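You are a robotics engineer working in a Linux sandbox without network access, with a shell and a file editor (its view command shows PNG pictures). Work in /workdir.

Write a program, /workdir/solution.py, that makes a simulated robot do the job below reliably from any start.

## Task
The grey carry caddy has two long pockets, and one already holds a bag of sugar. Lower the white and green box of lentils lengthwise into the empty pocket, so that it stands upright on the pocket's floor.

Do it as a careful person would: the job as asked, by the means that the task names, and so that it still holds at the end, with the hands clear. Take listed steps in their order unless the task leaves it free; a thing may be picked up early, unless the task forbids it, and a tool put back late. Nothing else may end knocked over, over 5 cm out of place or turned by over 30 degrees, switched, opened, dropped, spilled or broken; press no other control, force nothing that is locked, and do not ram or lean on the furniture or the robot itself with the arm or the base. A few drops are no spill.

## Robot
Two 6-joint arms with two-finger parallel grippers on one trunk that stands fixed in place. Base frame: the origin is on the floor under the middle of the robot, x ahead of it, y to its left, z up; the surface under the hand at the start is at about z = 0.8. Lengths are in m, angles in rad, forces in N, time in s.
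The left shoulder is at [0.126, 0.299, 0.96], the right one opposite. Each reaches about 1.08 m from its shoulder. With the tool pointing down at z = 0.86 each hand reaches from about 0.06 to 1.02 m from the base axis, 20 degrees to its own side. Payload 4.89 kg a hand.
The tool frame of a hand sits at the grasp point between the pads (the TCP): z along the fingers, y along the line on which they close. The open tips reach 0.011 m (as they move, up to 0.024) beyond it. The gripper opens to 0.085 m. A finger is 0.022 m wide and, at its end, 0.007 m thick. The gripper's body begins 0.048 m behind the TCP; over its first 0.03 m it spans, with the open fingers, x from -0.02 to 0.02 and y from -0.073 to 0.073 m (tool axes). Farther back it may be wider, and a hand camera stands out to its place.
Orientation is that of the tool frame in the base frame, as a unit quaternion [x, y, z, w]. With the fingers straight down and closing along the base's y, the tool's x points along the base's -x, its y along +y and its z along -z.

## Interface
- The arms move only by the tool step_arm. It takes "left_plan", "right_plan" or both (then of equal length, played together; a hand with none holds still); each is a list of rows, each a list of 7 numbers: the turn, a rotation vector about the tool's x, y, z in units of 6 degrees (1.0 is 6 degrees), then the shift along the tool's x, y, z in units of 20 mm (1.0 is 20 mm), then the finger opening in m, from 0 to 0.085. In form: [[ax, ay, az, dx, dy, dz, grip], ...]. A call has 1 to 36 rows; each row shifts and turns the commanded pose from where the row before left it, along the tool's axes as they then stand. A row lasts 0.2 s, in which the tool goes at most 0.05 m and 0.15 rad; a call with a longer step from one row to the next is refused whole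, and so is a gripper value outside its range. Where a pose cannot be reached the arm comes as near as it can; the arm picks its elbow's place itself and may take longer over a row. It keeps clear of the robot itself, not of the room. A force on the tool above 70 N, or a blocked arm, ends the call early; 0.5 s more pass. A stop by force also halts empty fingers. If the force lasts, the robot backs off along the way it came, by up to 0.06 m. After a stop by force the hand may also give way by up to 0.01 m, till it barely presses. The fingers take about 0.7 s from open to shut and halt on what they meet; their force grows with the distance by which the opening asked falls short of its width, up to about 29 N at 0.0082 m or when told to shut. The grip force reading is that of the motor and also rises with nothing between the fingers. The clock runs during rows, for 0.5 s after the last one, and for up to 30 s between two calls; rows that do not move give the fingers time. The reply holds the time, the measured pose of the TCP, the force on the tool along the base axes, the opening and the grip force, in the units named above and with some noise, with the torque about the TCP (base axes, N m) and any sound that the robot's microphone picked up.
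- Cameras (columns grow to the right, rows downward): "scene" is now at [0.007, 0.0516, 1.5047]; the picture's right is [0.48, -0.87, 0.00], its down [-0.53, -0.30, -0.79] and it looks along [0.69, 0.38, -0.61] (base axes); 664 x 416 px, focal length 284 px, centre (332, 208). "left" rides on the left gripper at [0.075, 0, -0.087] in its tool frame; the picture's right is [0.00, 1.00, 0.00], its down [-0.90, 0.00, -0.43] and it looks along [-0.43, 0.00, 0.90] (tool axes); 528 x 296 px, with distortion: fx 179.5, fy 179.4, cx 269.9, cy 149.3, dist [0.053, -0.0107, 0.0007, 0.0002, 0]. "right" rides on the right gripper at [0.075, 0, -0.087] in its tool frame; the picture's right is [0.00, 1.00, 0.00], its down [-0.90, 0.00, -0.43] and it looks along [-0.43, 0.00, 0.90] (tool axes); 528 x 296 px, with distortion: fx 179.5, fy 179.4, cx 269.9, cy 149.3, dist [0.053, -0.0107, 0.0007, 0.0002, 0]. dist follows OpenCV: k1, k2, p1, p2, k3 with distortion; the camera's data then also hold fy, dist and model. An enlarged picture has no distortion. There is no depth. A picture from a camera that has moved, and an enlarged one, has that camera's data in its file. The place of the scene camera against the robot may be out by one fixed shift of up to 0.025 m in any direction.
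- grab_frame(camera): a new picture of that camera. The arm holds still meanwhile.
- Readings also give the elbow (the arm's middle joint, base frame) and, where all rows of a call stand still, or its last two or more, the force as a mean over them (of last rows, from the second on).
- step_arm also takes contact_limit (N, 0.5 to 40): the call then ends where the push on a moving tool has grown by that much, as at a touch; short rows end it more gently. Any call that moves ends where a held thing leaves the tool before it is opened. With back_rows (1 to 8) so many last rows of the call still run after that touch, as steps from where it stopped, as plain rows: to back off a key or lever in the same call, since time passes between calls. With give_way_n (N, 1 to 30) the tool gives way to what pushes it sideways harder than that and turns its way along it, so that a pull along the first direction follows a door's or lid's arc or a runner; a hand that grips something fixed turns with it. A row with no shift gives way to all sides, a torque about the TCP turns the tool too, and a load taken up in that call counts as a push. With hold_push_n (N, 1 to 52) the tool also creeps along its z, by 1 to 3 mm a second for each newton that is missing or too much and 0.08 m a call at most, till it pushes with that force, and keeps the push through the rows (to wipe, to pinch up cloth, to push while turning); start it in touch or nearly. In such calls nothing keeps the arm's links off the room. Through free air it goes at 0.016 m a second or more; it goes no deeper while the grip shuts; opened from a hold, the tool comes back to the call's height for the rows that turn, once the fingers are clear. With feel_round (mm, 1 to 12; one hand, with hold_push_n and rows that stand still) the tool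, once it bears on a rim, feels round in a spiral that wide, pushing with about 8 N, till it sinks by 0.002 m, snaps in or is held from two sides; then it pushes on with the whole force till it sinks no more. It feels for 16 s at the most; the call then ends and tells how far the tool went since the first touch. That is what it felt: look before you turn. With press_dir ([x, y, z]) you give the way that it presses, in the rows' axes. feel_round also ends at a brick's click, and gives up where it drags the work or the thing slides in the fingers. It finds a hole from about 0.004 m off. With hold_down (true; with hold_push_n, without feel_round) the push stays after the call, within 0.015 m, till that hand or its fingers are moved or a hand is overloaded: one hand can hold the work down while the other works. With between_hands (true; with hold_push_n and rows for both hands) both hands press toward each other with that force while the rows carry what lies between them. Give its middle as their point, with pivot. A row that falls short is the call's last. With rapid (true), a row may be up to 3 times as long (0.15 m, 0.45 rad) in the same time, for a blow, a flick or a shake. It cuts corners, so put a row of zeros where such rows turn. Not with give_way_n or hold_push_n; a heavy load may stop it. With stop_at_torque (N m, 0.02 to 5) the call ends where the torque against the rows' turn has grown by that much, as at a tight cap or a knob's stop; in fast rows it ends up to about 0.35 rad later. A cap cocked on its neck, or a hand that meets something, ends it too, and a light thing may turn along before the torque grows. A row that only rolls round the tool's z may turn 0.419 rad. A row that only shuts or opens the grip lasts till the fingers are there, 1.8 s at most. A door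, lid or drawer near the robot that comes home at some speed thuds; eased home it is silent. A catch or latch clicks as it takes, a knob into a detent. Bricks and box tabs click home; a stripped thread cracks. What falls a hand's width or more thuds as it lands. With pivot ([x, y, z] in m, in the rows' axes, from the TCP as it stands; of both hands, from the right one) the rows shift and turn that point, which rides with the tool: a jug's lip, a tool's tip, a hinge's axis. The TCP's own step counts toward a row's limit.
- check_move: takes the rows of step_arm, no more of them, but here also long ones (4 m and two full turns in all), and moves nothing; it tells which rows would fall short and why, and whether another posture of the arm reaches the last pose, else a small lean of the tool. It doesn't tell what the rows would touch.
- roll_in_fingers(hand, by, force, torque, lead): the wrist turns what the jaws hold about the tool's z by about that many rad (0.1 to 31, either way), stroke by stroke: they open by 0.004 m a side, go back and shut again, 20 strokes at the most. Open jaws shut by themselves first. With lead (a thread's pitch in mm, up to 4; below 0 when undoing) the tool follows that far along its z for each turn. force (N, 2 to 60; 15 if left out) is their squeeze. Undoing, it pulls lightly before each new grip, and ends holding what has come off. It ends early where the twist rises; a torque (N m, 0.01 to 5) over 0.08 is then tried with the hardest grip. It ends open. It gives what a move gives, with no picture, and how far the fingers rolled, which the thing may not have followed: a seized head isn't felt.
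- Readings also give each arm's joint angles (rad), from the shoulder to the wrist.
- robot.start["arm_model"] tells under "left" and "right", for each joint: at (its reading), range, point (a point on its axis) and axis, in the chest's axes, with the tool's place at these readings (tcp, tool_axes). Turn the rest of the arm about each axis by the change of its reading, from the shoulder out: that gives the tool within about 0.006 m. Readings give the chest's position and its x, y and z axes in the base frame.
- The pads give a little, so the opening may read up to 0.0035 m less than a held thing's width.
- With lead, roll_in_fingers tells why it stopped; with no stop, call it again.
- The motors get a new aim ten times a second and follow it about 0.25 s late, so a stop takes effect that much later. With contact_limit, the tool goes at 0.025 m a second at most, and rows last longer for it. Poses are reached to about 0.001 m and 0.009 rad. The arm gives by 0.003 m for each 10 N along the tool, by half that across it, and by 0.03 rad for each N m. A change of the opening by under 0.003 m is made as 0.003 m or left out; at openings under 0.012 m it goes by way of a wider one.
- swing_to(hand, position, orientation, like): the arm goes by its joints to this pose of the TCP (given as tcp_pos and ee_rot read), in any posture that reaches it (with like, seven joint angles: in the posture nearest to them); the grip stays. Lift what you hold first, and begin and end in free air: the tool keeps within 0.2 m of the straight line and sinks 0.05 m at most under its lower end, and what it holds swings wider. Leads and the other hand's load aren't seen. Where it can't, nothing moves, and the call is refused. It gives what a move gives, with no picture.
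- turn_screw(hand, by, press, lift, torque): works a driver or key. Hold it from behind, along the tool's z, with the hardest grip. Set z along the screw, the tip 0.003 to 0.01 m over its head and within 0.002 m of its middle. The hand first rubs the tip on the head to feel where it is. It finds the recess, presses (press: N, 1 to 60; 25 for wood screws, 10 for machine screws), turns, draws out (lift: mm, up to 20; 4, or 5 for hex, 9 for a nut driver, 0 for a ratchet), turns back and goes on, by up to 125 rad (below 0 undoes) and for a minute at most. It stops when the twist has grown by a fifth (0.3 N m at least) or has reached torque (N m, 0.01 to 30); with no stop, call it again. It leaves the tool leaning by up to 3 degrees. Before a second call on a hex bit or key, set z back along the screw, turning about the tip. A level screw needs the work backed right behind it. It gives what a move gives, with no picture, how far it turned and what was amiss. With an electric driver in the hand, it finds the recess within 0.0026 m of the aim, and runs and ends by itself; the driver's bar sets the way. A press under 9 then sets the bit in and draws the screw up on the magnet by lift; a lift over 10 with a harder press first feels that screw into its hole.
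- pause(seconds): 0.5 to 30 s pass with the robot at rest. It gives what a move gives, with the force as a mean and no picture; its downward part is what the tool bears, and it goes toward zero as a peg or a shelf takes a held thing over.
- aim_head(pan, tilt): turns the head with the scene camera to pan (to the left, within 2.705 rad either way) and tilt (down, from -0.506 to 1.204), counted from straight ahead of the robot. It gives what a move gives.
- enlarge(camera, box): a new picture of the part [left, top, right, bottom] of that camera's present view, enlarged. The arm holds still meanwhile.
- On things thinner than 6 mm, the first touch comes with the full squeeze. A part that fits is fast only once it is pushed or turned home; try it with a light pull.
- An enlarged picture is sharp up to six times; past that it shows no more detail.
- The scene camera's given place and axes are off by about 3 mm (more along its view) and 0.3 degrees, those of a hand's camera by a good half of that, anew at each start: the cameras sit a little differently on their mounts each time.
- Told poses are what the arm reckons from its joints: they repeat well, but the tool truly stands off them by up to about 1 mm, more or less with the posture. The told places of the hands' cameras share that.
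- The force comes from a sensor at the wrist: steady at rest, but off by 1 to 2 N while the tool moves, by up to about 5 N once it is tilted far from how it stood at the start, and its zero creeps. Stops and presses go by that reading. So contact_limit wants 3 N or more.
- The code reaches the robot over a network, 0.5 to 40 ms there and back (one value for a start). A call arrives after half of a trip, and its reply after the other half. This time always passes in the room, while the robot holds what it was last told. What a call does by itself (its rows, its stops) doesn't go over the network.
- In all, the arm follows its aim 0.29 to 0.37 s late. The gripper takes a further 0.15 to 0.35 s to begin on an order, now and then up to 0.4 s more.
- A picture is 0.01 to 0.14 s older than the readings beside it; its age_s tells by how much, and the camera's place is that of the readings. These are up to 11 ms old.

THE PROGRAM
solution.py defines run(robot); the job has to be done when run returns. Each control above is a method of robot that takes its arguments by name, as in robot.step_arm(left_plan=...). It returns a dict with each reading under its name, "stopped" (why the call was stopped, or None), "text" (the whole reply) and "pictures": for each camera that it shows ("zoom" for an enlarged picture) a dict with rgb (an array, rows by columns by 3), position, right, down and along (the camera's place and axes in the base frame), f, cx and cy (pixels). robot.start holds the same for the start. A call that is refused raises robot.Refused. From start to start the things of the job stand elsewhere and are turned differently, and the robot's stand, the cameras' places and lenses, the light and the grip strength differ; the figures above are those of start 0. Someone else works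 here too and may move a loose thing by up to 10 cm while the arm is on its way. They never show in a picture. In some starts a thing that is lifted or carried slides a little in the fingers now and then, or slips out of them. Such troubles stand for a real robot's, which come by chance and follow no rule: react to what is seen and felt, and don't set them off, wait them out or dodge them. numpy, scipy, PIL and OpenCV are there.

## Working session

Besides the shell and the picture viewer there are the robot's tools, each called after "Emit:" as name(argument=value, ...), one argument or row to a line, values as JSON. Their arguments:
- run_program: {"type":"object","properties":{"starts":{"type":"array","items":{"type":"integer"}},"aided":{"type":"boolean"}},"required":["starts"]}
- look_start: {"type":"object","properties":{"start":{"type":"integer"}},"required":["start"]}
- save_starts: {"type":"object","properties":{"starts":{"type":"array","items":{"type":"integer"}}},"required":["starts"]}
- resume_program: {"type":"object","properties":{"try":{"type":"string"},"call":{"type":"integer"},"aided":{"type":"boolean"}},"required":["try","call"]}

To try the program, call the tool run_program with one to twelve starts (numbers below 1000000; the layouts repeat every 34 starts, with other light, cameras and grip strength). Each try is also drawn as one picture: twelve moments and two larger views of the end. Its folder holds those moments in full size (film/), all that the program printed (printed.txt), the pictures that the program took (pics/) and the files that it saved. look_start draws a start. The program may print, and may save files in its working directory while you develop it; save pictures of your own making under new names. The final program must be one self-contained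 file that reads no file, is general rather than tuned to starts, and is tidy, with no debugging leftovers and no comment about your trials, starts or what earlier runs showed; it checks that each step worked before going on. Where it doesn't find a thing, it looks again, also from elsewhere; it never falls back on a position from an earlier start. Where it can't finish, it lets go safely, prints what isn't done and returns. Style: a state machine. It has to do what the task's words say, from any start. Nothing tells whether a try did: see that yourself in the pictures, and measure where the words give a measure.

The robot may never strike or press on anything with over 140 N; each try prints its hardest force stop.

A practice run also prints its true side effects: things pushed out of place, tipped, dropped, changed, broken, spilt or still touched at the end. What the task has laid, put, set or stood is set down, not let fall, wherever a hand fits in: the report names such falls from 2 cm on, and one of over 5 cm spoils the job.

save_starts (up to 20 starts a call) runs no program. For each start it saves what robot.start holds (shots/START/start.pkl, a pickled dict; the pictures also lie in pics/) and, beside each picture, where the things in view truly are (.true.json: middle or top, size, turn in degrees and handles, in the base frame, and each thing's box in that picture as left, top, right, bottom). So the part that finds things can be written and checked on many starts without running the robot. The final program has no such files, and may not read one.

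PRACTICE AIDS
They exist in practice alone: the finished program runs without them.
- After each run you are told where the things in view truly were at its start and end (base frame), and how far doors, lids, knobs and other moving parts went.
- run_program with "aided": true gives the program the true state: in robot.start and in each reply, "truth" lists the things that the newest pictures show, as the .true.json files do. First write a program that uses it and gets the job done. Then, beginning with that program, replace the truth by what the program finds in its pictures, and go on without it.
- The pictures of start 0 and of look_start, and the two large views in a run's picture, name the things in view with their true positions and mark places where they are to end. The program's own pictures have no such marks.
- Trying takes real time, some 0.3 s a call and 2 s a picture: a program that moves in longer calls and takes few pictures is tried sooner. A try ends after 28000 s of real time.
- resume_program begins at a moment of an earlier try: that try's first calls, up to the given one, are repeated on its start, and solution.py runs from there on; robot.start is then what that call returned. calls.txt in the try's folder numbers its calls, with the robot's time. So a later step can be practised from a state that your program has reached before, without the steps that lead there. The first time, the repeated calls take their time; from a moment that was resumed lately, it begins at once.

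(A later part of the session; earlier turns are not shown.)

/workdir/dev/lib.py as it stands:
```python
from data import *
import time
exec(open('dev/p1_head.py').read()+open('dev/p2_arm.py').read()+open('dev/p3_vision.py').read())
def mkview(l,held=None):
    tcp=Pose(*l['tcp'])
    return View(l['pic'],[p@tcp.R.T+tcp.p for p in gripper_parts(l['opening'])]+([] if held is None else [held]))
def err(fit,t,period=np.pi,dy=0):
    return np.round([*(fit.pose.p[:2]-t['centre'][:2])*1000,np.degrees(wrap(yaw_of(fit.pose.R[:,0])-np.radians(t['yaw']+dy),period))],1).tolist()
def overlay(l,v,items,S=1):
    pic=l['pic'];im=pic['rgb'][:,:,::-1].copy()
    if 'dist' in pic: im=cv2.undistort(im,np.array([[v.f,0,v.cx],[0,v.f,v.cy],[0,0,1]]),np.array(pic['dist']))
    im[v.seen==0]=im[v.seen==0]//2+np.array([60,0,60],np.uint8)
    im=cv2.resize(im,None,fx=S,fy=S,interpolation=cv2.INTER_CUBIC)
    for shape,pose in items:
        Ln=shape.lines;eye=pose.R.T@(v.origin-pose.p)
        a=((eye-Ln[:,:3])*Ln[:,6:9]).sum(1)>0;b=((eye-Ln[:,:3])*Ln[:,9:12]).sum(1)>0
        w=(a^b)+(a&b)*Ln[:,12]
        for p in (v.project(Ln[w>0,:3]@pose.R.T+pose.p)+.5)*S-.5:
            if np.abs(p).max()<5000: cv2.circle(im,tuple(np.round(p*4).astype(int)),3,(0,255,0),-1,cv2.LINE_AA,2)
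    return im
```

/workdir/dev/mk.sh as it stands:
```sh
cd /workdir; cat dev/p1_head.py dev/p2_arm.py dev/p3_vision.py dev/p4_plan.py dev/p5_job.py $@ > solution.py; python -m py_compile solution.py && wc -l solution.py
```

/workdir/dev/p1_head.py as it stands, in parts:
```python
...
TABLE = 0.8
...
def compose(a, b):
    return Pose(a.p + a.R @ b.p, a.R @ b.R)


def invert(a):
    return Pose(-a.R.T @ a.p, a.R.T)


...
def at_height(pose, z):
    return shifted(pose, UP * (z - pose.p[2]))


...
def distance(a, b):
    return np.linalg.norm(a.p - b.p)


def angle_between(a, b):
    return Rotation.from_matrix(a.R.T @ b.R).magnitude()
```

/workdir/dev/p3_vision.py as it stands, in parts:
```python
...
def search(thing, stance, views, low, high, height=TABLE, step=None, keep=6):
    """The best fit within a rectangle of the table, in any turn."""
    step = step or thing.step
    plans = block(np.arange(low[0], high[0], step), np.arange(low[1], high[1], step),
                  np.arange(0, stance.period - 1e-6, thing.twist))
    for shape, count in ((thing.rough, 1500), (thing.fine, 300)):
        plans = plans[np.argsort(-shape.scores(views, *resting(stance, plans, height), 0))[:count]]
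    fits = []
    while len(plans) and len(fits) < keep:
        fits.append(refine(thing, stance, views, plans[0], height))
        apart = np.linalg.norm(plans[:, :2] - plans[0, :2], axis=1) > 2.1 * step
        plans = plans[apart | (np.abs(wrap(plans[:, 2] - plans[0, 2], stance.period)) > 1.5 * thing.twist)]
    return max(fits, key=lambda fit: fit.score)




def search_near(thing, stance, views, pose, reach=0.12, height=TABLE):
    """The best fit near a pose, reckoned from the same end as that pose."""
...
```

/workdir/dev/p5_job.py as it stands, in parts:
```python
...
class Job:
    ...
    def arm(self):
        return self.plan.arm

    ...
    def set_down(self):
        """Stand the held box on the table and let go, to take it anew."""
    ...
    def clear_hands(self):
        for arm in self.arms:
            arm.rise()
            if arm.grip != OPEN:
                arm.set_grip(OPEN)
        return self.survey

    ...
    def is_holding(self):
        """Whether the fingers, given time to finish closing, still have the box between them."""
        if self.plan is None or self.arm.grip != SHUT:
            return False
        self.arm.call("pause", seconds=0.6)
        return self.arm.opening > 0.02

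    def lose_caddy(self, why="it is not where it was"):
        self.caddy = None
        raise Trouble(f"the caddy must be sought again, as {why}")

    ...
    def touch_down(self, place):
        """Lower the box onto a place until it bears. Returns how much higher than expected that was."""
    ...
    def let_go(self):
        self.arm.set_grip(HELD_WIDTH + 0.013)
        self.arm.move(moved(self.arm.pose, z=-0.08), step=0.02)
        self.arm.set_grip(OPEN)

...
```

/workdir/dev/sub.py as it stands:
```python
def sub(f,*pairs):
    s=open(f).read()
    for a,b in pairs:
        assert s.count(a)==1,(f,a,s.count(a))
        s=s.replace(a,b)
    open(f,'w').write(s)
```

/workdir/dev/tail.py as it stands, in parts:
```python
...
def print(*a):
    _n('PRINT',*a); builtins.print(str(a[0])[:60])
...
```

```bash
cd /workdir && cat dev/p5_job.py
```

```text
# ----------------------------------------------------------------- the job

# Where the hands survey the table from: ahead, aside and their lean.
LOOKOUTS = ((0.47, 0.33, 0.15), (0.40, 0.22, 0.1), (0.50, 0.20, 0.35), (0.42, 0.48, 0.25))
MOST_SETBACKS, MOST_STEPS = 24, 300


class Job:
    """The state machine. Each state does one step, checks it and returns the next state."""

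    def __init__(self, robot):
        readings = dict(robot.start)
        self.arms = [Arm(robot, name, readings) for name in ("left", "right")]
        self.caddy = self.empty = self.footprint = self.stance = None
        self.plan = self.hold = self.label = None
        self.surveys = self.setbacks = 0
        self.confirmed = False
        self.blocked = []

    @property
    def arm(self):
        return self.plan.arm

    # Looking and planning.

    def survey(self):
        """Find caddy and box from above. Until the box is confirmed, each survey looks from elsewhere."""
        if self.surveys == 2 * len(LOOKOUTS):
            return self.give_up
        ahead, aside, lean = LOOKOUTS[self.surveys % len(LOOKOUTS)]
        self.surveys += 1
        for arm in sorted(self.arms, key=lambda arm: arm.side * arm.pose.p[1]):
            arm.travel(leaning(TABLE_FRAME, -ahead, 0.55, lean, arm.side * aside))
        views = [arm.view() for arm in self.arms]
        known = self.caddy is not None
        if not known:
            caddy = search(CADDY, UPRIGHT, views, (0.3, -0.9), (1.2, 1.0))
            if caddy.score < 0.36:
                raise Trouble("the caddy is not seen")
            self.caddy = caddy.pose
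        box, self.stance = max(((search(BOX, stance, views, (0.22, -0.8), (1.05, 0.9)), stance)
                                for stance in (UPRIGHT, ON_ITS_BACK, ON_ITS_SIDE)), key=lambda found: found[0].score)
        on_table = box.score > 0.42 and from_caddy(self.caddy, box.pose.p)[0] > 0
        self.footprint = box.pose if on_table else None
        return self.choose if known else self.inspect

    def inspect(self):
        """Confirm the caddy from close by, and tell the empty pocket from the one with the sugar."""
        view = self.look_into_caddy()
        if self.empty is None:
            self.empty = empty_side(view, self.caddy)
        if self.empty is None:
            self.lose_caddy("its pockets cannot be told apart")
        return self.choose

    def choose(self):
        """Pick arm and grasp: straight to the pocket if that can be done, else stand or turn the box first."""
        if self.caddy is None:
            return self.survey
        if self.footprint is None:
            return self.verify
        scene = (self.caddy, self.empty)
        plans = []
        if self.stance is UPRIGHT:
            plans = list(plans_to_place(self.arms, self.footprint, *scene))
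        if self.stance is ON_ITS_BACK:
            plans = list(plans_to_tip(self.arms, self.footprint, self.caddy))
        else:
            plans = plans or list(plans_to_turn(self.arms, self.footprint, self.stance, *scene))
        if not plans:
            raise Trouble("no arm can take the box to the pocket")
        self.plan = min(plans, key=lambda rated: rated[0] + 3 * self.times_blocked(rated[1]))[1]
        self.confirmed = False
        return self.aim

    def aim(self):
        """Measure the box from close above."""
        self.make_room(self.arm)
        self.arm.travel(self.plan.look)
        fit = search_near(BOX, self.stance, [self.arm.view()], self.footprint)
        if fit.score < 0.3:
            raise Trouble("the box is no longer where it was")
        self.surveys = 0
        before, self.footprint = self.footprint, fit.pose
        if distance(before, fit.pose) > 0.015 or angle_between(before, fit.pose) > 0.12:
            return self.choose
        change = compose(fit.pose, invert(before))
        self.plan = self.plan._replace(box=compose(change, self.plan.box), rest=compose(change, self.plan.rest))
        return self.approach

    # Taking the box.

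    def approach(self):
        """Bring the open fingers round the box, after a last look that it is still there."""
        grasp = compose(self.plan.box, self.plan.hold)
        self.arm.move(moved(grasp, z=-0.1))
        if not self.confirmed and not still_at(self.stance, self.arm.view(), self.footprint):
            self.confirmed = True
            return self.aim
        if self.stance is ON_ITS_BACK:
            self.arm.set_grip(FORK)
        if self.arm.try_move(grasp, step=0.02, contact_limit=6):
            self.arm.move(moved(grasp, z=-0.1))
            raise NoWay("the hand met something on its way to the box")
        return self.tip_up if self.stance is ON_ITS_BACK else self.grasp

    def grasp(self):
        """Close on the box. A reading that is too wide means the knuckles have its corner."""
        for _ in range(3):
            self.hold = compose(invert(self.plan.box), self.arm.pose)
            self.arm.set_grip(SHUT)
            if abs(self.arm.opening - HELD_WIDTH) < 0.002:
                self.label = Label(self.arm.view(), self.arm.pose, self.hold)
                return self.lift
            too_wide = self.arm.opening > HELD_WIDTH
            self.arm.set_grip(OPEN)
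            if not too_wide:
                break
            self.arm.move(moved(self.arm.pose, z=-0.005))
        self.arm.move(moved(self.arm.pose, z=-0.09))
        raise Trouble("the fingers did not close on the box's faces")

    def lift(self):
        if self.plan.caddy is None:
            self.arm.move(at_height(self.arm.pose, compose(self.plan.rest, self.hold).p[2] + 0.05), step=0.02)
            self.check_hold(self.arm.view())
            return self.set_down
        self.arm.move(shifted(self.arm.pose, UP * carrying_height(self.plan.caddy, self.plan.box)), step=0.02)
        self.check_hold(self.arm.view())
        return self.carry

    # Putting it into the pocket.

    def carry(self):
        """Take the box to the caddy's end and measure the caddy anew from there."""
        caddy = self.plan.caddy
        waiting = compose(way_in(caddy, self.empty)[0], self.hold)
        self.arm.move(at_height(waiting, max(waiting.p[2], self.arm.pose.p[2])), step=0.03, twist=0.1)
        view = self.arm.view()
        self.check_hold(view)
        view.cover(placed(compose(self.arm.pose, invert(self.hold)), block((-0.06, 0.06), (-0.027, 0.027), (0, 0.175))))
        fit = search_near(CADDY, UPRIGHT, [view], caddy)
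        if fit.score < 0.32:
            self.lose_caddy()
        self.caddy, self.plan = fit.pose, self.plan._replace(caddy=fit.pose)
        return self.carry if distance(caddy, fit.pose) > 0.015 else self.lower

    def lower(self):
        """Bring the box over the pocket and lower it until it bears on the floor."""
        _, over, spot = way_in(self.plan.caddy, self.empty)
        if not self.arm.can_follow([compose(over, self.hold), compose(spot, self.hold)], spare=0.0):
            raise NoWay("the pocket is out of reach with this grasp")
        self.arm.move(compose(over, self.hold), step=0.02)
        self.check_hold(self.arm.view())
        if self.touch_down(spot) < 0.008:
            self.let_go()
            return self.verify
        self.note("the box met something above the pocket's floor")
        self.leave_caddy()
        return self.carry

    def verify(self):
        """Look whether the box stands lengthwise in the pocket, with its top at the right height."""
        view = self.look_into_caddy()
        pocket = moved(self.caddy, y=np.sign(self.caddy.R[:, 1] @ self.empty) * SPOT_Y)
        fit = search_near(BOX_OVER_RIM, UPRIGHT, [view], pocket, height=TABLE + FLOOR_Z)
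        along, across, _ = placed(invert(pocket), fit.pose.p)
        if fit.score < 0.26 or abs(along) > 0.115 or abs(across) > 0.04 or angle_between(fit.pose, pocket) > 0.5:
            raise Trouble("the box is not seen standing in the pocket")
        print("The box of lentils stands in the pocket.")
        return None

    # Detours.

    def set_down(self):
        """Stand the held box on the table and let go, to take it anew."""
        self.leave_caddy()
        down = compose(self.plan.rest, self.hold)
        self.arm.move(at_height(down, max(self.arm.pose.p[2], down.p[2])), step=0.02, twist=0.1)
        self.touch_down(self.plan.rest)
        self.let_go()
        self.footprint, self.stance = self.plan.rest, UPRIGHT
        return self.choose

    def tip_up(self):
        """Raise the lying box by the wall of its mouth and stand it on its foot."""
        hooked, pinched = way_up(self.plan.box, self.plan.hold)
        stopped = self.arm.follow(hooked)
        if not stopped:
            self.arm.set_grip(SHUT)
            stopped = self.arm.follow(pinched)
        if not stopped:
            self.arm.follow(between(pinched[-1], shifted(pinched[-1], -UP * 0.03), (0.3, 0.7, 1)), contact_limit=4)
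        self.arm.set_grip(max(self.arm.grip, 0.022))
        self.arm.move(moved(self.arm.pose, z=-0.07), step=0.01)
        if stopped:
            raise Trouble(stopped)
        return self.clear_hands

    def recover(self, trouble):
        """Decide how to go on after a setback. A grasp that led nowhere is avoided from now on."""
        self.note(trouble)
        if self.plan and isinstance(trouble, NoWay):
            self.blocked.append(self.plan)
        return self.set_down if self.is_holding() else self.clear_hands

    def clear_hands(self):
        for arm in self.arms:
            arm.rise()
            if arm.grip != OPEN:
                arm.set_grip(OPEN)
        return self.survey

    # Parts of several states.

    def note(self, trouble):
        self.setbacks += 1
        print(f"Setback: {trouble}.")

    def is_holding(self):
        """Whether the fingers, given time to finish closing, still have the box between them."""
        if self.plan is None or self.arm.grip != SHUT:
            return False
        self.arm.call("pause", seconds=0.6)
        return self.arm.opening > 0.02

    def lose_caddy(self, why="it is not where it was"):
        self.caddy = None
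        raise Trouble(f"the caddy must be sought again, as {why}")

    def times_blocked(self, plan):
        return sum(other.arm is plan.arm and distance(other.box, plan.box) < 0.03
                   and angle_between(other.box, plan.box) < 0.3 for other in self.blocked)

    def make_room(self, working):
        for arm in self.arms:
            aside = leaning(moved(TABLE_FRAME, 0.24, arm.side * 0.66, yaw=arm.side * 0.8), 0, 0.55, 0.1)
            if arm is not working and distance(arm.pose, aside) > 0.02:
                arm.travel(aside)

    def look_into_caddy(self):
        """View the caddy from one end, with the hand that best reaches its pockets, and measure it."""
        def reach(option):
            arm, end = option
            return sum(arm.joints(compose(spot_in(end, side * end.R[:, 1]), corner_hold(lean)), 0.1) is not None
                       for side in (-1, 1) for lean in LEANS) + 20 * (self.plan is not None and arm is self.arm)

        for _ in range(3):
            options = [(arm, end) for arm in self.arms for end in (self.caddy, reversed_end(self.caddy))
                       if arm.joints(caddy_look(end), 0.05) is not None]
            if not options:
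                break
            arm, end = max(options, key=reach)
            self.make_room(arm)
            arm.travel(caddy_look(end))
            view = arm.view()
            fit = search_near(CADDY, UPRIGHT, [view], end)
            if fit.score < 0.36:
                break
            self.caddy = fit.pose
            if distance(fit.pose, end) < 0.03:
                return view
        self.lose_caddy()

    def check_hold(self, view):
        """Allow for a little sliding in the fingers; refuse to go on after more."""
        hold = self.label.follow(view, self.arm.pose) if self.arm.opening > HELD_WIDTH - 0.002 else None
        if hold is None:
            raise Trouble("the box has slid out of its grasp")
        self.hold = hold
        if distance(hold, self.label.hold) > 0.014 or angle_between(hold, self.label.hold) > 0.14:
            raise Trouble("the box has slid too far in the fingers")

    def touch_down(self, place):
        """Lower the box onto a place until it bears. Returns how much higher than expected that was."""
        down = compose(place, self.hold)
        self.arm.move(at_height(down, self.arm.pose.p[2]), step=0.02)
        height = np.inf
        while self.arm.try_move(shifted(down, -UP * 0.012), step=0.02, contact_limit=4):
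            if not self.is_holding():
                raise Trouble("the box slipped from the fingers")
            before, height = height, self.arm.pose.p[2] - down.p[2]
            if height < 0.004 or before - height < 0.003:
                return height
        return self.arm.pose.p[2] - down.p[2]

    def let_go(self):
        self.arm.set_grip(HELD_WIDTH + 0.013)
        self.arm.move(moved(self.arm.pose, z=-0.08), step=0.02)
        self.arm.set_grip(OPEN)

    def leave_caddy(self):
        """Take the held box out from the caddy, high enough even if it hangs by its flaps."""
        box = compose(self.arm.pose, invert(self.hold))
        if self.plan.caddy is not None and from_caddy(self.plan.caddy, at_height(box, TABLE).p)[0] < 0.03:
            for pose in (box, moved(box, -WAIT_X - placed(invert(self.plan.caddy), box.p)[0])):
                self.arm.move(compose(at_height(pose, TABLE + CARRY_Z + 0.055), self.hold), step=0.02)

    def give_up(self):
        """Put down what is held, and clear the hands."""
        print("Not done: the box of lentils is not standing in the caddy's empty pocket.")
        try:
            if self.is_holding():
                self.set_down()
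            self.clear_hands()
        except Trouble as trouble:
            print(f"Could not clear up: {trouble}.")


def run(robot):
    job = Job(robot)
    state = job.survey
    for _ in range(MOST_STEPS):
        try:
            state = state()
        except Trouble as trouble:
            state = partial(job.recover, trouble)
        if state is None:
            return
        if job.setbacks > MOST_SETBACKS:
            break
    job.give_up()
```

```bash
cd /workdir && cat dev/sum.py dev/x1.py dev/sub.py; ls runs | tail -20; ls runs/$(ls runs | tail -1)
```

```text
import sys,glob,re
for d in sorted(glob.glob(f'runs/{sys.argv[1]}_*')):
    out=[];t=0;t0=0;st=''
    for l in open(d+'/notes.txt'):
        w=l.split()
        if not w: continue
        if w[0]=='>>':
            st=w[1];t=float(w[2])
            if st=='lift':t0=t;out.append('L')
            if st in('tip_up','set_down','give_up'):out.append(st)
            if st=='aim':out.append('a')
            if st=='survey':out.append('S')
        elif w[0]=='plan':out.append(f'{w[1][0]}{w[3]}'+('T' if w[-1]=='None' else ''))
        elif w[0]=='PRINT':
            m=re.search(r'row (\d+).*left the',l)
            out.append(f'[slip {st} r{m[1]}]' if m else 'OK' if 'stands in' in l else f'[{st}: {l[15:60].strip()}]')
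        elif w[0]=='slide' and w[-1]!='None' and float(w[-1])>2: out.append(f's{w[-1]}')
        elif w[0]=='touch': out.append('t'+w[1])
        elif w[0]=='fit' and w[1]=='top': out.append('v'+w[-1])
        elif w[0]=='fit' and st=='carry': out.append('c'+w[-1])
    print(d[5:],' '.join(out))

def run(robot):
    job=Job(robot);f=open('notes.txt','w')
    for a in job.arms: a.travel(leaning(TABLE_FRAME,-.47,.55,.15,a.side*.33))
    a=job.arms[0];job.make_room(a)
    a.travel(leaning(TABLE_FRAME,-.55,.4,0,0))
    first=True
    for z in (.14,.34):
      for x in (.2,.25,.3,.35,.4,.45,.5,.6):
        row=''
        for y in (.1,0,-.1,-.2,-.3,-.4,-.5):
            g=leaning(TABLE_FRAME,-x,z,0,y);g=Pose(g.p,turn(UP,-.7)@g.R)
            if a.joints(g) is None: row+=' ?';continue
            r=robot.check_move(left_plan=a.rows(a.pose,[g]))
            if first: f.write(str({k:v for k,v in r.items() if k!='pictures'})[:900]+'\n');first=False
            t=r['text'];ok='short' not in t or 'no row' in t.lower()
            row+=' .' if ok else ' X'
            if not ok and x==.3: f.write(t[:300]+'\n')
        f.write(f'{z} {x:.2f} {row}\n')
def sub(f,*pairs):
    s=open(f).read()
    for a,b in pairs:
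        assert s.count(a)==1,(f,a,s.count(a))
        s=s.replace(a,b)
    open(f,'w').write(s)
013_start14
013_start15
013_start18
013_start2
013_start28
013_start4
013_start8
014_start23
015_start102
015_start104
015_start108
015_start112
015_start113
015_start114
015_start119
015_start126
015_start131
015_start132
015_start135
015_start57
calls.txt
film
film.png
log.pkl
notes.txt
pics
printed.txt
solution.py
```

```bash
cd /workdir && python - <<'E'
import sys; sys.path.insert(0,'dev')
from sub import sub
sub('dev/p5_job.py',
("""        if fit.score < 0.32:
            self.lose_caddy()
        self.caddy, self.plan = fit.pose, self.plan._replace(caddy=fit.pose)
        return self.carry if distance(caddy, fit.pose) > 0.015 else self.lower
""","""        in_place = distance(caddy, fit.pose) < 0.015 and angle_between(caddy, fit.pose) < 0.1
        if fit.score < (0.25 if in_place else 0.32):
            self.lose_caddy()
        self.caddy, self.plan = fit.pose, self.plan._replace(caddy=fit.pose)
        return self.lower if in_place else self.carry
"""),
("""        try:
            if self.is_holding():
                self.set_down()
            self.clear_hands()
        except Trouble as trouble:
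            print(f"Could not clear up: {trouble}.")
""","""        for holding, step in ((True, self.set_down), (True, self.set_down_here), (False, self.clear_hands)):
            try:
                if self.is_holding() == holding:
                    step()
            except Trouble as trouble:
                print(f"Could not clear up: {trouble}.")
"""),
("""    def tip_up(self):
""","""    def set_down_here(self):
        \"\"\"Lower the held box onto whatever is under it, and let go.\"\"\"
        self.touch_down(at_height(compose(self.arm.pose, invert(self.hold)), TABLE))
        self.let_go()

    def tip_up(self):
"""))
sub('dev/p3_vision.py',("""    return max(fits, key=lambda fit: fit.score)




def search_near""","""    return max(fits, key=lambda fit: fit.score)


def search_near"""))
E
sh dev/mk.sh dev/tail.py
```

```text
1124 solution.py
```

Emit:
run_program(
  starts=[136,137,138,139,140,141,142,143,144,145,146,147],
)

```text
start 136: the program ran to its end; ended at 58 s after 30 calls; force stops 0; side effects: none; picture: runs/016_start136/film.png
truly, at the start (base frame, m): lentils box middle [0.404, 0.346, 0.885], turned 99.0 degrees; tumbler middle [0.68, -0.065, 0.846], turned -90.0 degrees; cereal bowl middle [0.73, 0.08, 0.834], turned -90.0 degrees; bag of sugar middle [0.432, 0.7, 0.873], turned -90.0 degrees; carry caddy middle [0.49, 0.7, 0.905], turned -90.0 degrees; kitchen timer dial middle [0.81, -0.07, 0.848], turned to 0.0 degrees (shut 0.0, open 355.0); kitchen timer middle [0.81, -0.07, 0.817], turned -90.0 degrees; trivet middle [0.735, 0.34, 0.809], turned -90.0 degrees; lid middle [0.93, 0.05, 0.859], turned 0.0 degrees; sponge middle [0.65, 0.47, 0.816]; food box middle [0.93, 0.05, 0.83], turned 0.0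 degrees
truly, at the end (base frame, m): lentils box middle [0.561, 0.611, 0.889], turned 90.0 degrees; sponge middle [0.65, 0.47, 0.816]
truly, parts that move: kitchen timer dial turns from 0 (shut) to 355 (open) degrees: 0 at the start, 0 to 0 on the way, 0 at the end; cutlery drawer slides from 0 (shut) to 330 (open) mm: 0 at the start, 0 to 0 on the way, 0 at the end; small plate knob turns from 0 (shut) to -250 (open) degrees: -0 at the start, -0 to -0 on the way, -0 at the end
The box of lentils stands in the pocket.

start 137: the program ran to its end; ended at 59 s after 31 calls; force stops 0; side effects: none; picture: runs/016_start137/film.png
truly, at the start (base frame, m): lentils box middle [0.578, -0.189, 0.885], turned 36.0 degrees; cereal bowl middle [0.643, -0.46, 0.834], turned -135.0 degrees; tumbler middle [0.506, -0.527, 0.846], turned -135.0 degrees; bag of sugar middle [0.871, 0.19, 0.873], turned -135.0 degrees; carry caddy middle [0.912, 0.148, 0.905], turned -135.0 degrees; trivet middle [0.831, -0.279, 0.809], turned -135.0 degrees
truly, at the end (base frame, m): lentils box middle [0.9, 0.035, 0.889], turned 45.0 degrees; sponge middle [0.863, -0.127, 0.816]
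truly, parts that move: cutlery drawer slides from 0 (shut) to 330 (open) mm: 0 at the start, 0 to 0 on the way, 0 at the end; kitchen timer dial turns from 0 (shut) to 355 (open) degrees: 0 at the start, 0 to 0 on the way, 0 at the end; small plate knob turns from 0 (shut) to -250 (open) degrees: -0 at the start, -0 to -0 on the way, -0 at the end
The box of lentils stands in the pocket.

start 138: the program ran to its end; ended at 60 s after 31 calls; force stops 0; side effects: none; picture: runs/016_start138/film.png
truly, at the start (base frame, m): lentils box middle [0.726, 0.008, 0.885], turned -88.0 degrees; cereal bowl middle [0.679, -0.424, 0.834], turned -135.0 degrees; trivet middle [0.866, -0.244, 0.809], turned -135.0 degrees; tumbler middle [0.541, -0.491, 0.846], turned -135.0 degrees; sponge middle [0.898, -0.092, 0.816]; cutlery drawer middle [0.75, -0.114, 0.685], slid to 0.0 (shut 0.0, open 0.33); bag of sugar middle [0.906, 0.225, 0.873], turned -135.0 degrees
truly, at the end (base frame, m): lentils box middle [0.938, 0.073, 0.889], turned -135.0 degrees; sponge middle [0.898, -0.092, 0.816]
truly, parts that move: cutlery drawer slides from 0 (shut) to 330 (open) mm: 0 at the start, 0 to 0 on the way, 0 at the end; small plate knob turns from 0 (shut) to -250 (open) degrees: -0 at the start, -0 to -0 on the way, -0 at the end
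The box of lentils stands in the pocket.

start 139: the program ran to its end; ended at 62 s after 31 calls; force stops 0; side effects: none; picture: runs/016_start139/film.png
truly, at the start (base frame, m): lentils box middle [0.485, -0.247, 0.885], turned -138.0 degrees; cereal bowl middle [0.643, -0.46, 0.834], turned -135.0 degrees; tumbler middle [0.506, -0.527, 0.846], turned -135.0 degrees; trivet middle [0.831, -0.279, 0.809], turned -135.0 degrees; kitchen timer dial middle [0.594, -0.622, 0.848], turned to 0.0 degrees (shut 0.0, open 355.0); lid middle [0.764, -0.622, 0.859], turned -45.0 degrees; kitchen timer middle [0.594, -0.622, 0.817], turned -135.0 degrees; bag of sugar middle [0.871, 0.19, 0.873], turned -135.0 degrees; food box middle [0.764, -0.622, 0.83], turned -45.0 degrees; carry caddy middle [0.912, 0.148, 0.905], turned -135.0 degrees; sponge middle [0.863, -0.127, 0.816]; pasta bowl middle [0.976, -0.467, 0.822], turned -135.0 degrees
truly, at the end (base frame, m): lentils box middle [0.898, 0.038, 0.889], turned -135.0 degrees; sponge middle [0.863, -0.127, 0.816]
truly, parts that move: kitchen timer dial turns from 0 (shut) to 355 (open) degrees: 0 at the start, 0 to 0 on the way, 0 at the end; cutlery drawer slides from 0 (shut) to 330 (open) mm: 0 at the start, 0 to 0 on the way, 0 at the end; small plate knob turns from 0 (shut) to -250 (open) degrees: -0 at the start, -0 to -0 on the way, -0 at the end
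The box of lentils stands in the pocket.

start 140: the program ran to its end; ended at 58 s after 31 calls; force stops 0; side effects: none; picture: runs/016_start140/film.png
truly, at the start (base frame, m): lentils box middle [0.561, -0.17, 0.885], turned -164.0 degrees; cereal bowl middle [0.644, -0.459, 0.834], turned -135.0 degrees; tumbler middle [0.506, -0.527, 0.846], turned -135.0 degrees; trivet middle [0.831, -0.279, 0.809], turned -135.0 degrees; kitchen timer dial middle [0.594, -0.622, 0.848], turned to 0.0 degrees (shut 0.0, open 355.0); bag of sugar middle [0.871, 0.19, 0.873], turned -135.0 degrees; sponge middle [0.863, -0.127, 0.816]; kitchen timer middle [0.594, -0.622, 0.817], turned -135.0 degrees; lid middle [0.764, -0.622, 0.859], turned -45.0 degrees; cutlery drawer middle [0.715, -0.149, 0.685], slid to 0.0 (shut 0.0, open 0.33); carry caddy middle [0.912, 0.149, 0.905], turned -135.0 degrees; food box middle [0.764, -0.622, 0.83], turned -45.0 degrees
truly, at the end (base frame, m): lentils box middle [0.9, 0.036, 0.889], turned -135.0 degrees; sponge middle [0.863, -0.127, 0.816]
truly, parts that move: kitchen timer dial turns from 0 (shut) to 355 (open) degrees: 0 at the start, 0 to 0 on the way, 0 at the end; cutlery drawer slides from 0 (shut) to 330 (open) mm: 0 at the start, 0 to 0 on the way, 0 at the end; small plate knob turns from 0 (shut) to -250 (open) degrees: -0 at the start, -0 to -0 on the way, -0 at the end
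The box of lentils stands in the pocket.

start 141: the program ran to its end; ended at 94 s after 47 calls; force stops 0; side effects: none; picture: runs/016_start141/film.png
truly, at the start (base frame, m): lentils box middle [0.46, -0.212, 0.885], turned 102.0 degrees; caddy top [0.918, 0.072, 0.804], turned -135.0 degrees; trivet middle [0.795, -0.315, 0.809], turned -135.0 degrees; cereal bowl middle [0.608, -0.495, 0.834], turned -135.0 degrees; sponge middle [0.827, -0.163, 0.816]; bag of sugar middle [0.835, 0.155, 0.873], turned -135.0 degrees; carry caddy middle [0.877, 0.113, 0.905], turned -135.0 degrees; tumbler middle [0.47, -0.562, 0.846], turned -135.0 degrees; cutlery drawer middle [0.679, -0.184, 0.685], slid to 0.0 (shut 0.0, open 0.33); lid middle [0.728, -0.658, 0.859], turned -45.0 degrees; pasta bowl middle [0.94, -0.502, 0.822], turned -135.0 degrees; kitchen timer dial middle [0.559, -0.658, 0.848], turned to 0.0 degrees (shut 0.0, open 355.0); food box middle [0.728, -0.658, 0.83], turned -45.0 degrees; kitchen timer middle [0.559, -0.658, 0.817], turned -135.0 degrees
truly, at the end (base frame, m): lentils box middle [0.864, 0.003, 0.889], turned 45.0 degrees; sponge middle [0.827, -0.163, 0.816]
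truly, parts that move: cutlery drawer slides from 0 (shut) to 330 (open) mm: 0 at the start, 0 to 0 on the way, 0 at the end; kitchen timer dial turns from 0 (shut) to 355 (open) degrees: 0 at the start, 0 to 0 on the way, 0 at the end; small plate knob turns from 0 (shut) to -250 (open) degrees: -0 at the start, -0 to -0 on the way, -0 at the end
Setback: stopped in row 6 (right hand): the held thing left 
The box of lentils stands in the pocket.

start 142: the program ran to its end; ended at 62 s after 32 calls; force stops 0; side effects: none; picture: runs/016_start142/film.png
truly, at the start (base frame, m): lentils box middle [0.587, -0.068, 0.885], turned -115.0 degrees; cereal bowl middle [0.679, -0.424, 0.834], turned -135.0 degrees; tumbler middle [0.541, -0.491, 0.846], turned -135.0 degrees; bag of sugar middle [0.906, 0.225, 0.873], turned -135.0 degrees; trivet middle [0.866, -0.244, 0.809], turned -135.0 degrees; carry caddy middle [0.948, 0.184, 0.905], turned -135.0 degrees; cutlery drawer middle [0.75, -0.114, 0.685], slid to 0.0 (shut 0.0, open 0.33)
truly, at the end (base frame, m): lentils box middle [0.933, 0.074, 0.889], turned -134.0 degrees; sponge middle [0.898, -0.092, 0.816]
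truly, parts that move: cutlery drawer slides from 0 (shut) to 330 (open) mm: 0 at the start, 0 to 0 on the way, 0 at the end; small plate knob turns from 0 (shut) to -250 (open) degrees: -0 at the start, -0 to -0 on the way, -0 at the end
The box of lentils stands in the pocket.

start 143: the program ran to its end; ended at 361 s after 180 calls; force stops 0; side effects: none; picture: runs/016_start143/film.png
truly, at the start (base frame, m): lentils box middle [0.544, -0.093, 0.885], turned 139.0 degrees; cereal bowl middle [0.643, -0.46, 0.834], turned -135.0 degrees; tumbler middle [0.506, -0.527, 0.846], turned -135.0 degrees; bag of sugar middle [0.871, 0.19, 0.873], turned -135.0 degrees; trivet middle [0.831, -0.279, 0.809], turned -135.0 degrees; carry caddy middle [0.912, 0.148, 0.905], turned -135.0 degrees; cutlery drawer middle [0.715, -0.149, 0.685], slid to 0.0 (shut 0.0, open 0.33); sponge middle [0.863, -0.127, 0.816]
truly, at the end (base frame, m): lentils box middle [0.899, 0.038, 0.889], turned -136.0 degrees; sponge middle [0.863, -0.127, 0.816]
truly, parts that move: cutlery drawer slides from 0 (shut) to 330 (open) mm: 0 at the start, 0 to 0 on the way, 0 at the end; kitchen timer dial turns from 0 (shut) to 355 (open) degrees: 0 at the start, 0 to 0 on the way, 0 at the end; small plate knob turns from 0 (shut) to -250 (open) degrees: -0 at the start, -0 to -0 on the way, -0 at the end
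Setback: stopped in row 13 (right hand): the held thing left
Setback: the hand met something on its way to the box.
Setback: the hand met something on its way to the box.
Setback: the hand met something on its way to the box.
Setback: the hand met something on its way to the box.
Setback: the hand met something on its way to the box.
Setback: the hand met something on its way to the box.
The box of lentils stands in the pocket.

start 144: the program ran to its end; ended at 66 s after 34 calls; force stops 0; side effects: none; picture: runs/016_start144/film.png
truly, at the start (base frame, m): lentils box middle [0.455, -0.081, 0.885], turned -42.0 degrees; bag of sugar middle [0.835, 0.225, 0.873], turned -135.0 degrees; carry caddy middle [0.877, 0.184, 0.905], turned -135.0 degrees; cereal bowl middle [0.608, -0.424, 0.834], turned -135.0 degrees; trivet middle [0.795, -0.244, 0.809], turned -135.0 degrees; sponge middle [0.827, -0.092, 0.816]; tumbler middle [0.47, -0.491, 0.846], turned -135.0 degrees
truly, at the end (base frame, m): lentils box middle [0.868, 0.069, 0.889], turned 45.0 degrees; sponge middle [0.827, -0.092, 0.816]
truly, parts that move: cutlery drawer slides from 0 (shut) to 330 (open) mm: 0 at the start, 0 to 0 on the way, 0 at the end; small plate knob turns from 0 (shut) to -250 (open) degrees: -0 at the start, -0 to -0 on the way, -0 at the end
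Setback: the box slipped from the fingers.
The box of lentils stands in the pocket.

start 145: the program ran to its end; ended at 95 s after 49 calls; force stops 0; side effects: none; picture: runs/016_start145/film.png
truly, at the start (base frame, m): lentils box middle [0.52, -0.265, 0.885], turned 91.0 degrees; cereal bowl middle [0.644, -0.459, 0.834], turned -135.0 degrees; tumbler middle [0.506, -0.527, 0.846], turned -135.0 degrees; trivet middle [0.831, -0.279, 0.809], turned -135.0 degrees; kitchen timer dial middle [0.594, -0.622, 0.848], turned to 0.0 degrees (shut 0.0, open 355.0); kitchen timer middle [0.594, -0.622, 0.817], turned -135.0 degrees; lid middle [0.764, -0.622, 0.859], turned -45.0 degrees; sponge middle [0.863, -0.127, 0.816]; bag of sugar middle [0.871, 0.19, 0.873], turned -135.0 degrees; food box middle [0.764, -0.622, 0.83], turned -45.0 degrees; cutlery drawer middle [0.715, -0.149, 0.685], slid to 0.0 (shut 0.0, open 0.33)
truly, at the end (base frame, m): lentils box middle [0.9, 0.039, 0.889], turned 46.0 degrees; sponge middle [0.863, -0.127, 0.816]
truly, parts that move: kitchen timer dial turns from 0 (shut) to 355 (open) degrees: 0 at the start, 0 to 0 on the way, 0 at the end; cutlery drawer slides from 0 (shut) to 330 (open) mm: 0 at the start, 0 to 0 on the way, 0 at the end; small plate knob turns from 0 (shut) to -250 (open) degrees: -0 at the start, -0 to -0 on the way, -0 at the end
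Setback: stopped in row 13 (right hand): the held thing left
The box of lentils stands in the pocket.

start 146: the simulator could not run this start; take another

start 147: the program ran to its end; ended at 174 s after 83 calls; force stops 0; side effects: none; picture: runs/016_start147/film.png
truly, at the start (base frame, m): lentils box middle [0.667, 0.032, 0.885], turned -57.0 degrees; bag of sugar middle [0.835, 0.225, 0.873], turned -135.0 degrees; carry caddy middle [0.877, 0.184, 0.905], turned -135.0 degrees; trivet middle [0.796, -0.244, 0.809], turned -135.0 degrees; cereal bowl middle [0.608, -0.424, 0.834], turned -135.0 degrees; sponge middle [0.827, -0.092, 0.816]
truly, at the end (base frame, m): lentils box middle [0.867, 0.08, 0.889], turned 45.0 degrees; sponge middle [0.827, -0.092, 0.816]
truly, parts that move: cutlery drawer slides from 0 (shut) to 330 (open) mm: 0 at the start, 0 to 0 on the way, 0 at the end; small plate knob turns from 0 (shut) to -250 (open) degrees: -0 at the start, -0 to -0 on the way, -0 at the end
Setback: stopped in row 8 (left hand): the held thing left t
Setback: the box met something above the pocket's floor.
Setback: the box has slid too far in the fingers.
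The box of lentils stands in the pocket.
```

```bash
cd /workdir && python dev/sum.py 016 2>&1 | cut -c1-400; cat runs/016_start144/notes.txt | tail -25; echo; grep -v "fit box [BS]" runs/016_start143/notes.txt | sed -n 10,60p | cut -c1-200
```

```text
016_start136 S l50 a L s3.7 s4.6 c0.39 s4.3 t0.3 v0.48 OK
016_start137 S r50 a L s4.6 c0.38 s4.6 t0.9 v0.37 OK
016_start138 S r50 a L c0.4 s3.7 t2.0 v0.35 OK
016_start139 S r40 a L s2.9 c0.47 s3.2 t0.5 v0.39 OK
016_start140 S r50 a L c0.38 t0.9 v0.33 OK
016_start141 S r50 a L [slip lift r6] S r50 a L c0.38 s2.9 t0.5 v0.3 OK
016_start142 S r50 a L c0.41 t0.4 v0.35 OK
016_start143 S r50 a L [slip carry r13] S r40T a a [approach: the hand met something on its way to the box.] S r40T a a [approach: the hand met something on its way to the box.] S r40T a a [approach: the hand met something on its way to the box.] S r40T a a [approach: the hand met something on its way to the box.] S r40T a a [approach: the hand met something on its way to the box.] S r40T a a [app
016_start144 S l50 a L c0.42 [lower: the box slipped from the fingers.] S l50 v0.51 OK
016_start145 S r50 a L [slip carry r13] S r50 a L c0.39 t0.3 v0.33 OK
016_start147 S l50 a L [slip lift r8] S r50 a L c0.41 s2.3 t21.0 [lower: the box met something above the pocket's floo] [carry: the box has slid too far in the fingers.] set_down t16.3 l50 a l50 a L c0.43 s3.2 t0.7 v0.45 OK
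>> aim 18.5 left op 0.0853
   fit box U (0.4563,-0.0838,0.8000,-221.3) 0.57
>> approach 22.0 left op 0.0853
   fit box U (0.4550,-0.0835,0.8000,-222.3) 0.59
>> grasp 29.1 left op 0.0853
>> lift 31.5 left op 0.0473
   slide [-0.5  0.  -0. ] 0.3
>> carry 34.2 left op 0.0473
   slide [1. 0. 0.] 0.3
   fit caddy U (0.8792,0.1805,0.8000,44.8) 0.42
>> lower 37.7 left op 0.0473
   slide [1. 0. 0.] 0.6
   stopped stopped in row 2 (left hand): the held thing left the tool; the commanded pose is now the measured one
PRINT Setback: the box slipped from the fingers.
>> clear_hands 46.6 left op 0.0
>> survey 50.0 left op 0.0853
   fit box U (1.0734,-0.8412,0.8000,-238.2) 0.1
   fit box B (0.6156,-0.4881,0.8000,-112.5) 0.31
   fit box S (0.9012,0.2332,0.8000,45.9) 0.18
>> choose 56.2 left op 0.0853
   plan left lean 50 (0.4563,-0.0838,0.8000,-41.3) rest (0.4563,-0.0838,0.8000,-41.3) caddy (0.8792,0.1805,0.8000,44.8)
>> verify 56.2 left op 0.0853
   fit caddy U (0.8800,0.1800,0.8000,44.8) 0.61
   fit top U (0.8723,0.0655,0.8040,45.0) 0.51
PRINT The box of lentils stands in the pocket.

>> approach 22.7 right op 0.0853
   fit box U (0.5425,-0.0911,0.8000,-221.7) 0.6
>> grasp 29.9 right op 0.0853
>> lift 32.5 right op 0.0472
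   slide [ 0.   0.  -0.5] 0.0
>> carry 35.2 right op 0.0472
   stopped stopped in row 13 (right hand): the held thing left the tool; the commanded pose is now the measured one
PRINT Setback: stopped in row 13 (right hand): the held thing left the tool; the commanded pose is now the measured one.
>> clear_hands 40.0 right op 0.0
>> survey 43.2 right op 0.0853
   fit box U (0.7131,-0.1767,0.8000,10.7) 0.25
>> choose 49.2 right op 0.0853
   plan right lean 40 (0.7087,-0.1172,0.8225,-90.0) rest (0.7253,-0.2005,0.8000,-258.8) caddy None
>> aim 49.2 right op 0.0853
>> approach 58.3 right op 0.0853
>> aim 61.0 right op 0.0853
>> approach 65.8 right op 0.0853
   stopped stopped in row 7 (right hand): the force on the tool changed by as much as was asked; the commanded pose now lies on the row's line, as far along as t
PRINT Setback: the hand met something on its way to the box.
>> clear_hands 76.3 right op 0.0524
>> survey 80.1 right op 0.0853
   fit box U (0.7122,-0.1728,0.8000,22.5) 0.3
>> choose 85.7 right op 0.0853
   plan right lean 40 (0.7041,-0.1086,0.8225,-90.0) rest (0.7213,-0.1918,0.8000,-258.3) caddy None
>> aim 85.7 right op 0.0853
>> approach 95.6 right op 0.0853
>> aim 98.2 right op 0.0853
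>> approach 103.0 right op 0.0853
   stopped stopped in row 8 (right hand): the force on the tool changed by as much as was asked; the commanded pose now lies on the row's line, as far along as t
PRINT Setback: the hand met something on its way to the box.
>> clear_hands 113.5 right op 0.0524
>> survey 117.2 right op 0.0853
   fit box U (0.7145,-0.1725,0.8000,21.6) 0.32
>> choose 122.8 right op 0.0853
   plan right lean 40 (0.6990,-0.0988,0.8225,-90.0) rest (0.7188,-0.1815,0.8000,-256.5) caddy None
>> aim 122.8 right op 0.0853
>> approach 131.5 right op 0.0853
>> aim 134.1 right op 0.0853
>> approach 138.9 right op 0.0853
   stopped stopped in row 8 (right hand): the force on the tool changed by as much as was asked; the commanded pose now lies on the row's line, as far along as t
PRINT Setback: the hand met something on its way to the box.
>> clear_hands 149.3 right op 0.0524
>> survey 153.1 right op 0.0853
   fit box U (0.7120,-0.1672,0.8000,22.5) 0.33
>> choose 158.7 right op 0.0853
   plan right lean 40 (0.6941,-0.0913,0.8225,-90.0) rest (0.7174,-0.1731,0.8000,-254.1) caddy None
>> aim 158.7 right op 0.0853
>> approach 167.5 right op 0.0853
>> aim 170.3 right op 0.0853
>> approach 175.2 right op 0.0853
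   stopped stopped in row 7 (right hand): the force on the tool changed by as much as was asked; the commanded pose now lies on the row's line, as far along as t
```

View /workdir/runs/016_start143/film.png

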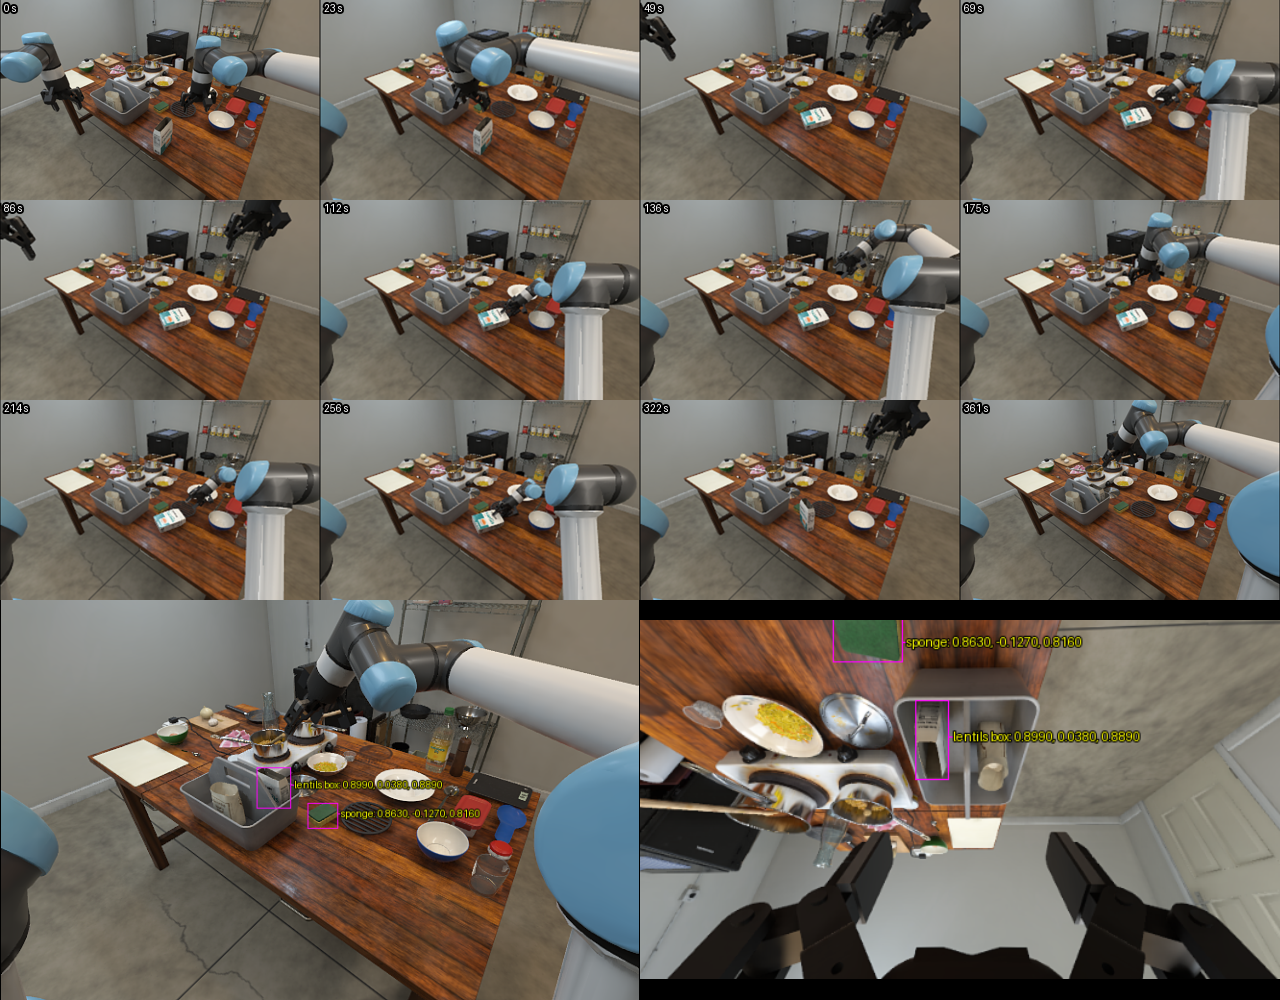

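```bash
cd /workdir && cat dev/t3.py; grep -E "fit box B|>>|PRINT" runs/016_start143/notes.txt | sed -n 10,100p | cut -c1-70 | paste -sd' ' | fold -w 220; python dev/t3.py 016_start143 aim,approach
```

```text
from lib import *
n=sys.argv[1]
L=pickle.load(open(f'runs/{n}/log.pkl','rb'))
ims=[]
for l in L:
    if l['tag'] in sys.argv[2].split(','):
        im=l['pic']['rgb'][:,:,::-1].copy(); cv2.putText(im,l['tag'],(5,15),0,.5,(0,0,255),1); ims.append(im)
while len(ims)%3: ims.append(ims[0]*0)
cv2.imwrite('pics/a.png',np.vstack([np.hstack(ims[i:i+3]) for i in range(0,len(ims),3)]))
PRINT Setback: stopped in row 13 (right hand): the held thing left the >> clear_hands 40.0 right op 0.0 >> survey 43.2 right op 0.0853    fit box B (0.7253,-0.2005,0.8000,-258.8) 0.91 >> choose 49.2 right op 0.0853 >> ai
m 49.2 right op 0.0853    fit box B (0.7296,-0.2033,0.8000,-260.1) 0.49 >> approach 58.3 right op 0.0853    fit box B (0.7336,-0.1706,0.8000,-256.2) 0.38 >> aim 61.0 right op 0.0853    fit box B (0.7300,-0.2031,0.8000,-2
60.1) 0.51 >> approach 65.8 right op 0.0853 PRINT Setback: the hand met something on its way to the box. >> clear_hands 76.3 right op 0.0524 >> survey 80.1 right op 0.0853    fit box B (0.7213,-0.1918,0.8000,-258.3) 0.91
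 >> choose 85.7 right op 0.0853 >> aim 85.7 right op 0.0853    fit box B (0.7272,-0.1944,0.8000,-258.8) 0.49 >> approach 95.6 right op 0.0853    fit box B (0.7133,-0.1679,0.8000,-255.5) 0.38 >> aim 98.2 right op 0.0853  
  fit box B (0.7188,-0.1964,0.8000,-258.8) 0.47 >> approach 103.0 right op 0.0853 PRINT Setback: the hand met something on its way to the box. >> clear_hands 113.5 right op 0.0524 >> survey 117.2 right op 0.0853    fit b
ox B (0.7188,-0.1815,0.8000,-256.5) 0.91 >> choose 122.8 right op 0.0853 >> aim 122.8 right op 0.0853    fit box B (0.7259,-0.1849,0.8000,-257.7) 0.48 >> approach 131.5 right op 0.0853    fit box B (0.7263,-0.1548,0.8000
,-254.3) 0.4 >> aim 134.1 right op 0.0853    fit box B (0.7245,-0.1854,0.8000,-257.2) 0.48 >> approach 138.9 right op 0.0853 PRINT Setback: the hand met something on its way to the box. >> clear_hands 149.3 right op 0.05
24 >> survey 153.1 right op 0.0853    fit box B (0.7174,-0.1731,0.8000,-254.1) 0.94 >> choose 158.7 right op 0.0853 >> aim 158.7 right op 0.0853    fit box B (0.7147,-0.1770,0.8000,-256.4) 0.46 >> approach 167.5 right op
 0.0853    fit box B (0.7108,-0.1476,0.8000,-254.6) 0.42 >> aim 170.3 right op 0.0853    fit box B (0.7147,-0.1766,0.8000,-256.4) 0.46 >> approach 175.2 right op 0.0853 PRINT Setback: the hand met something on its way to
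 the box. >> clear_hands 186.0 right op 0.0524 >> survey 189.8 right op 0.0853    fit box B (0.7131,-0.1556,0.8000,-252.3) 1.0 >> choose 195.3 right op 0.0853 >> aim 195.3 right op 0.0853    fit box B (0.7101,-0.1606,0.8
000,-254.9) 0.44 >> approach 203.7 right op 0.0853    fit box B (0.7157,-0.1342,0.8000,-246.6) 0.39 >> aim 206.4 right op 0.0853    fit box B (0.7108,-0.1609,0.8000,-255.0) 0.46 >> approach 211.2 right op 0.0853 PRINT Se
tback: the hand met something on its way to the box. >> clear_hands 221.7 right op 0.0524 >> survey 225.5 right op 0.0853    fit box B (0.7104,-0.1494,0.8000,-253.5) 1.03 >> choose 231.1 right op 0.0853 >> aim 231.1 righ
t op 0.0853    fit box B (0.7093,-0.1548,0.8000,-253.7) 0.49 >> approach 239.8 right op 0.0853    fit box B (0.7031,-0.1398,0.8000,-255.5) 0.44 >> aim 242.5 right op 0.0853    fit box B (0.7059,-0.1468,0.8000,-255.5) 0.4
8 >> approach 247.2 right op 0.0853 PRINT Setback: the hand met something on its way to the box. >> clear_hands 258.1 right op 0.0524 >> survey 261.7 right op 0.0853    fit box B (0.7083,-0.1412,0.8000,-254.0) 1.02 >> ch
oose 267.2 right op 0.0853 >> aim 267.2 right op 0.0853    fit box B (0.7069,-0.1469,0.8000,-253.2) 0.5 >> approach 276.1 right op 0.0853    fit box B (0.7097,-0.1304,0.8000,-249.9) 0.44 >> aim 278.8 right op 0.0853    f
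it box B (0.7044,-0.1394,0.8000,-254.6) 0.49 >> approach 283.5 right op 0.0853 >> tip_up 292.5 right op 0.0524 >> clear_hands 306.3 right op 0.022 >> survey 309.9 right op 0.0848    fit box B (0.6497,-0.5213,0.8000,-112.
5) 0.31 >> choose 315.6 right op 0.0848 >> aim 315.6 right op 0.0848 >> approach 324.5 right op 0.0848
```

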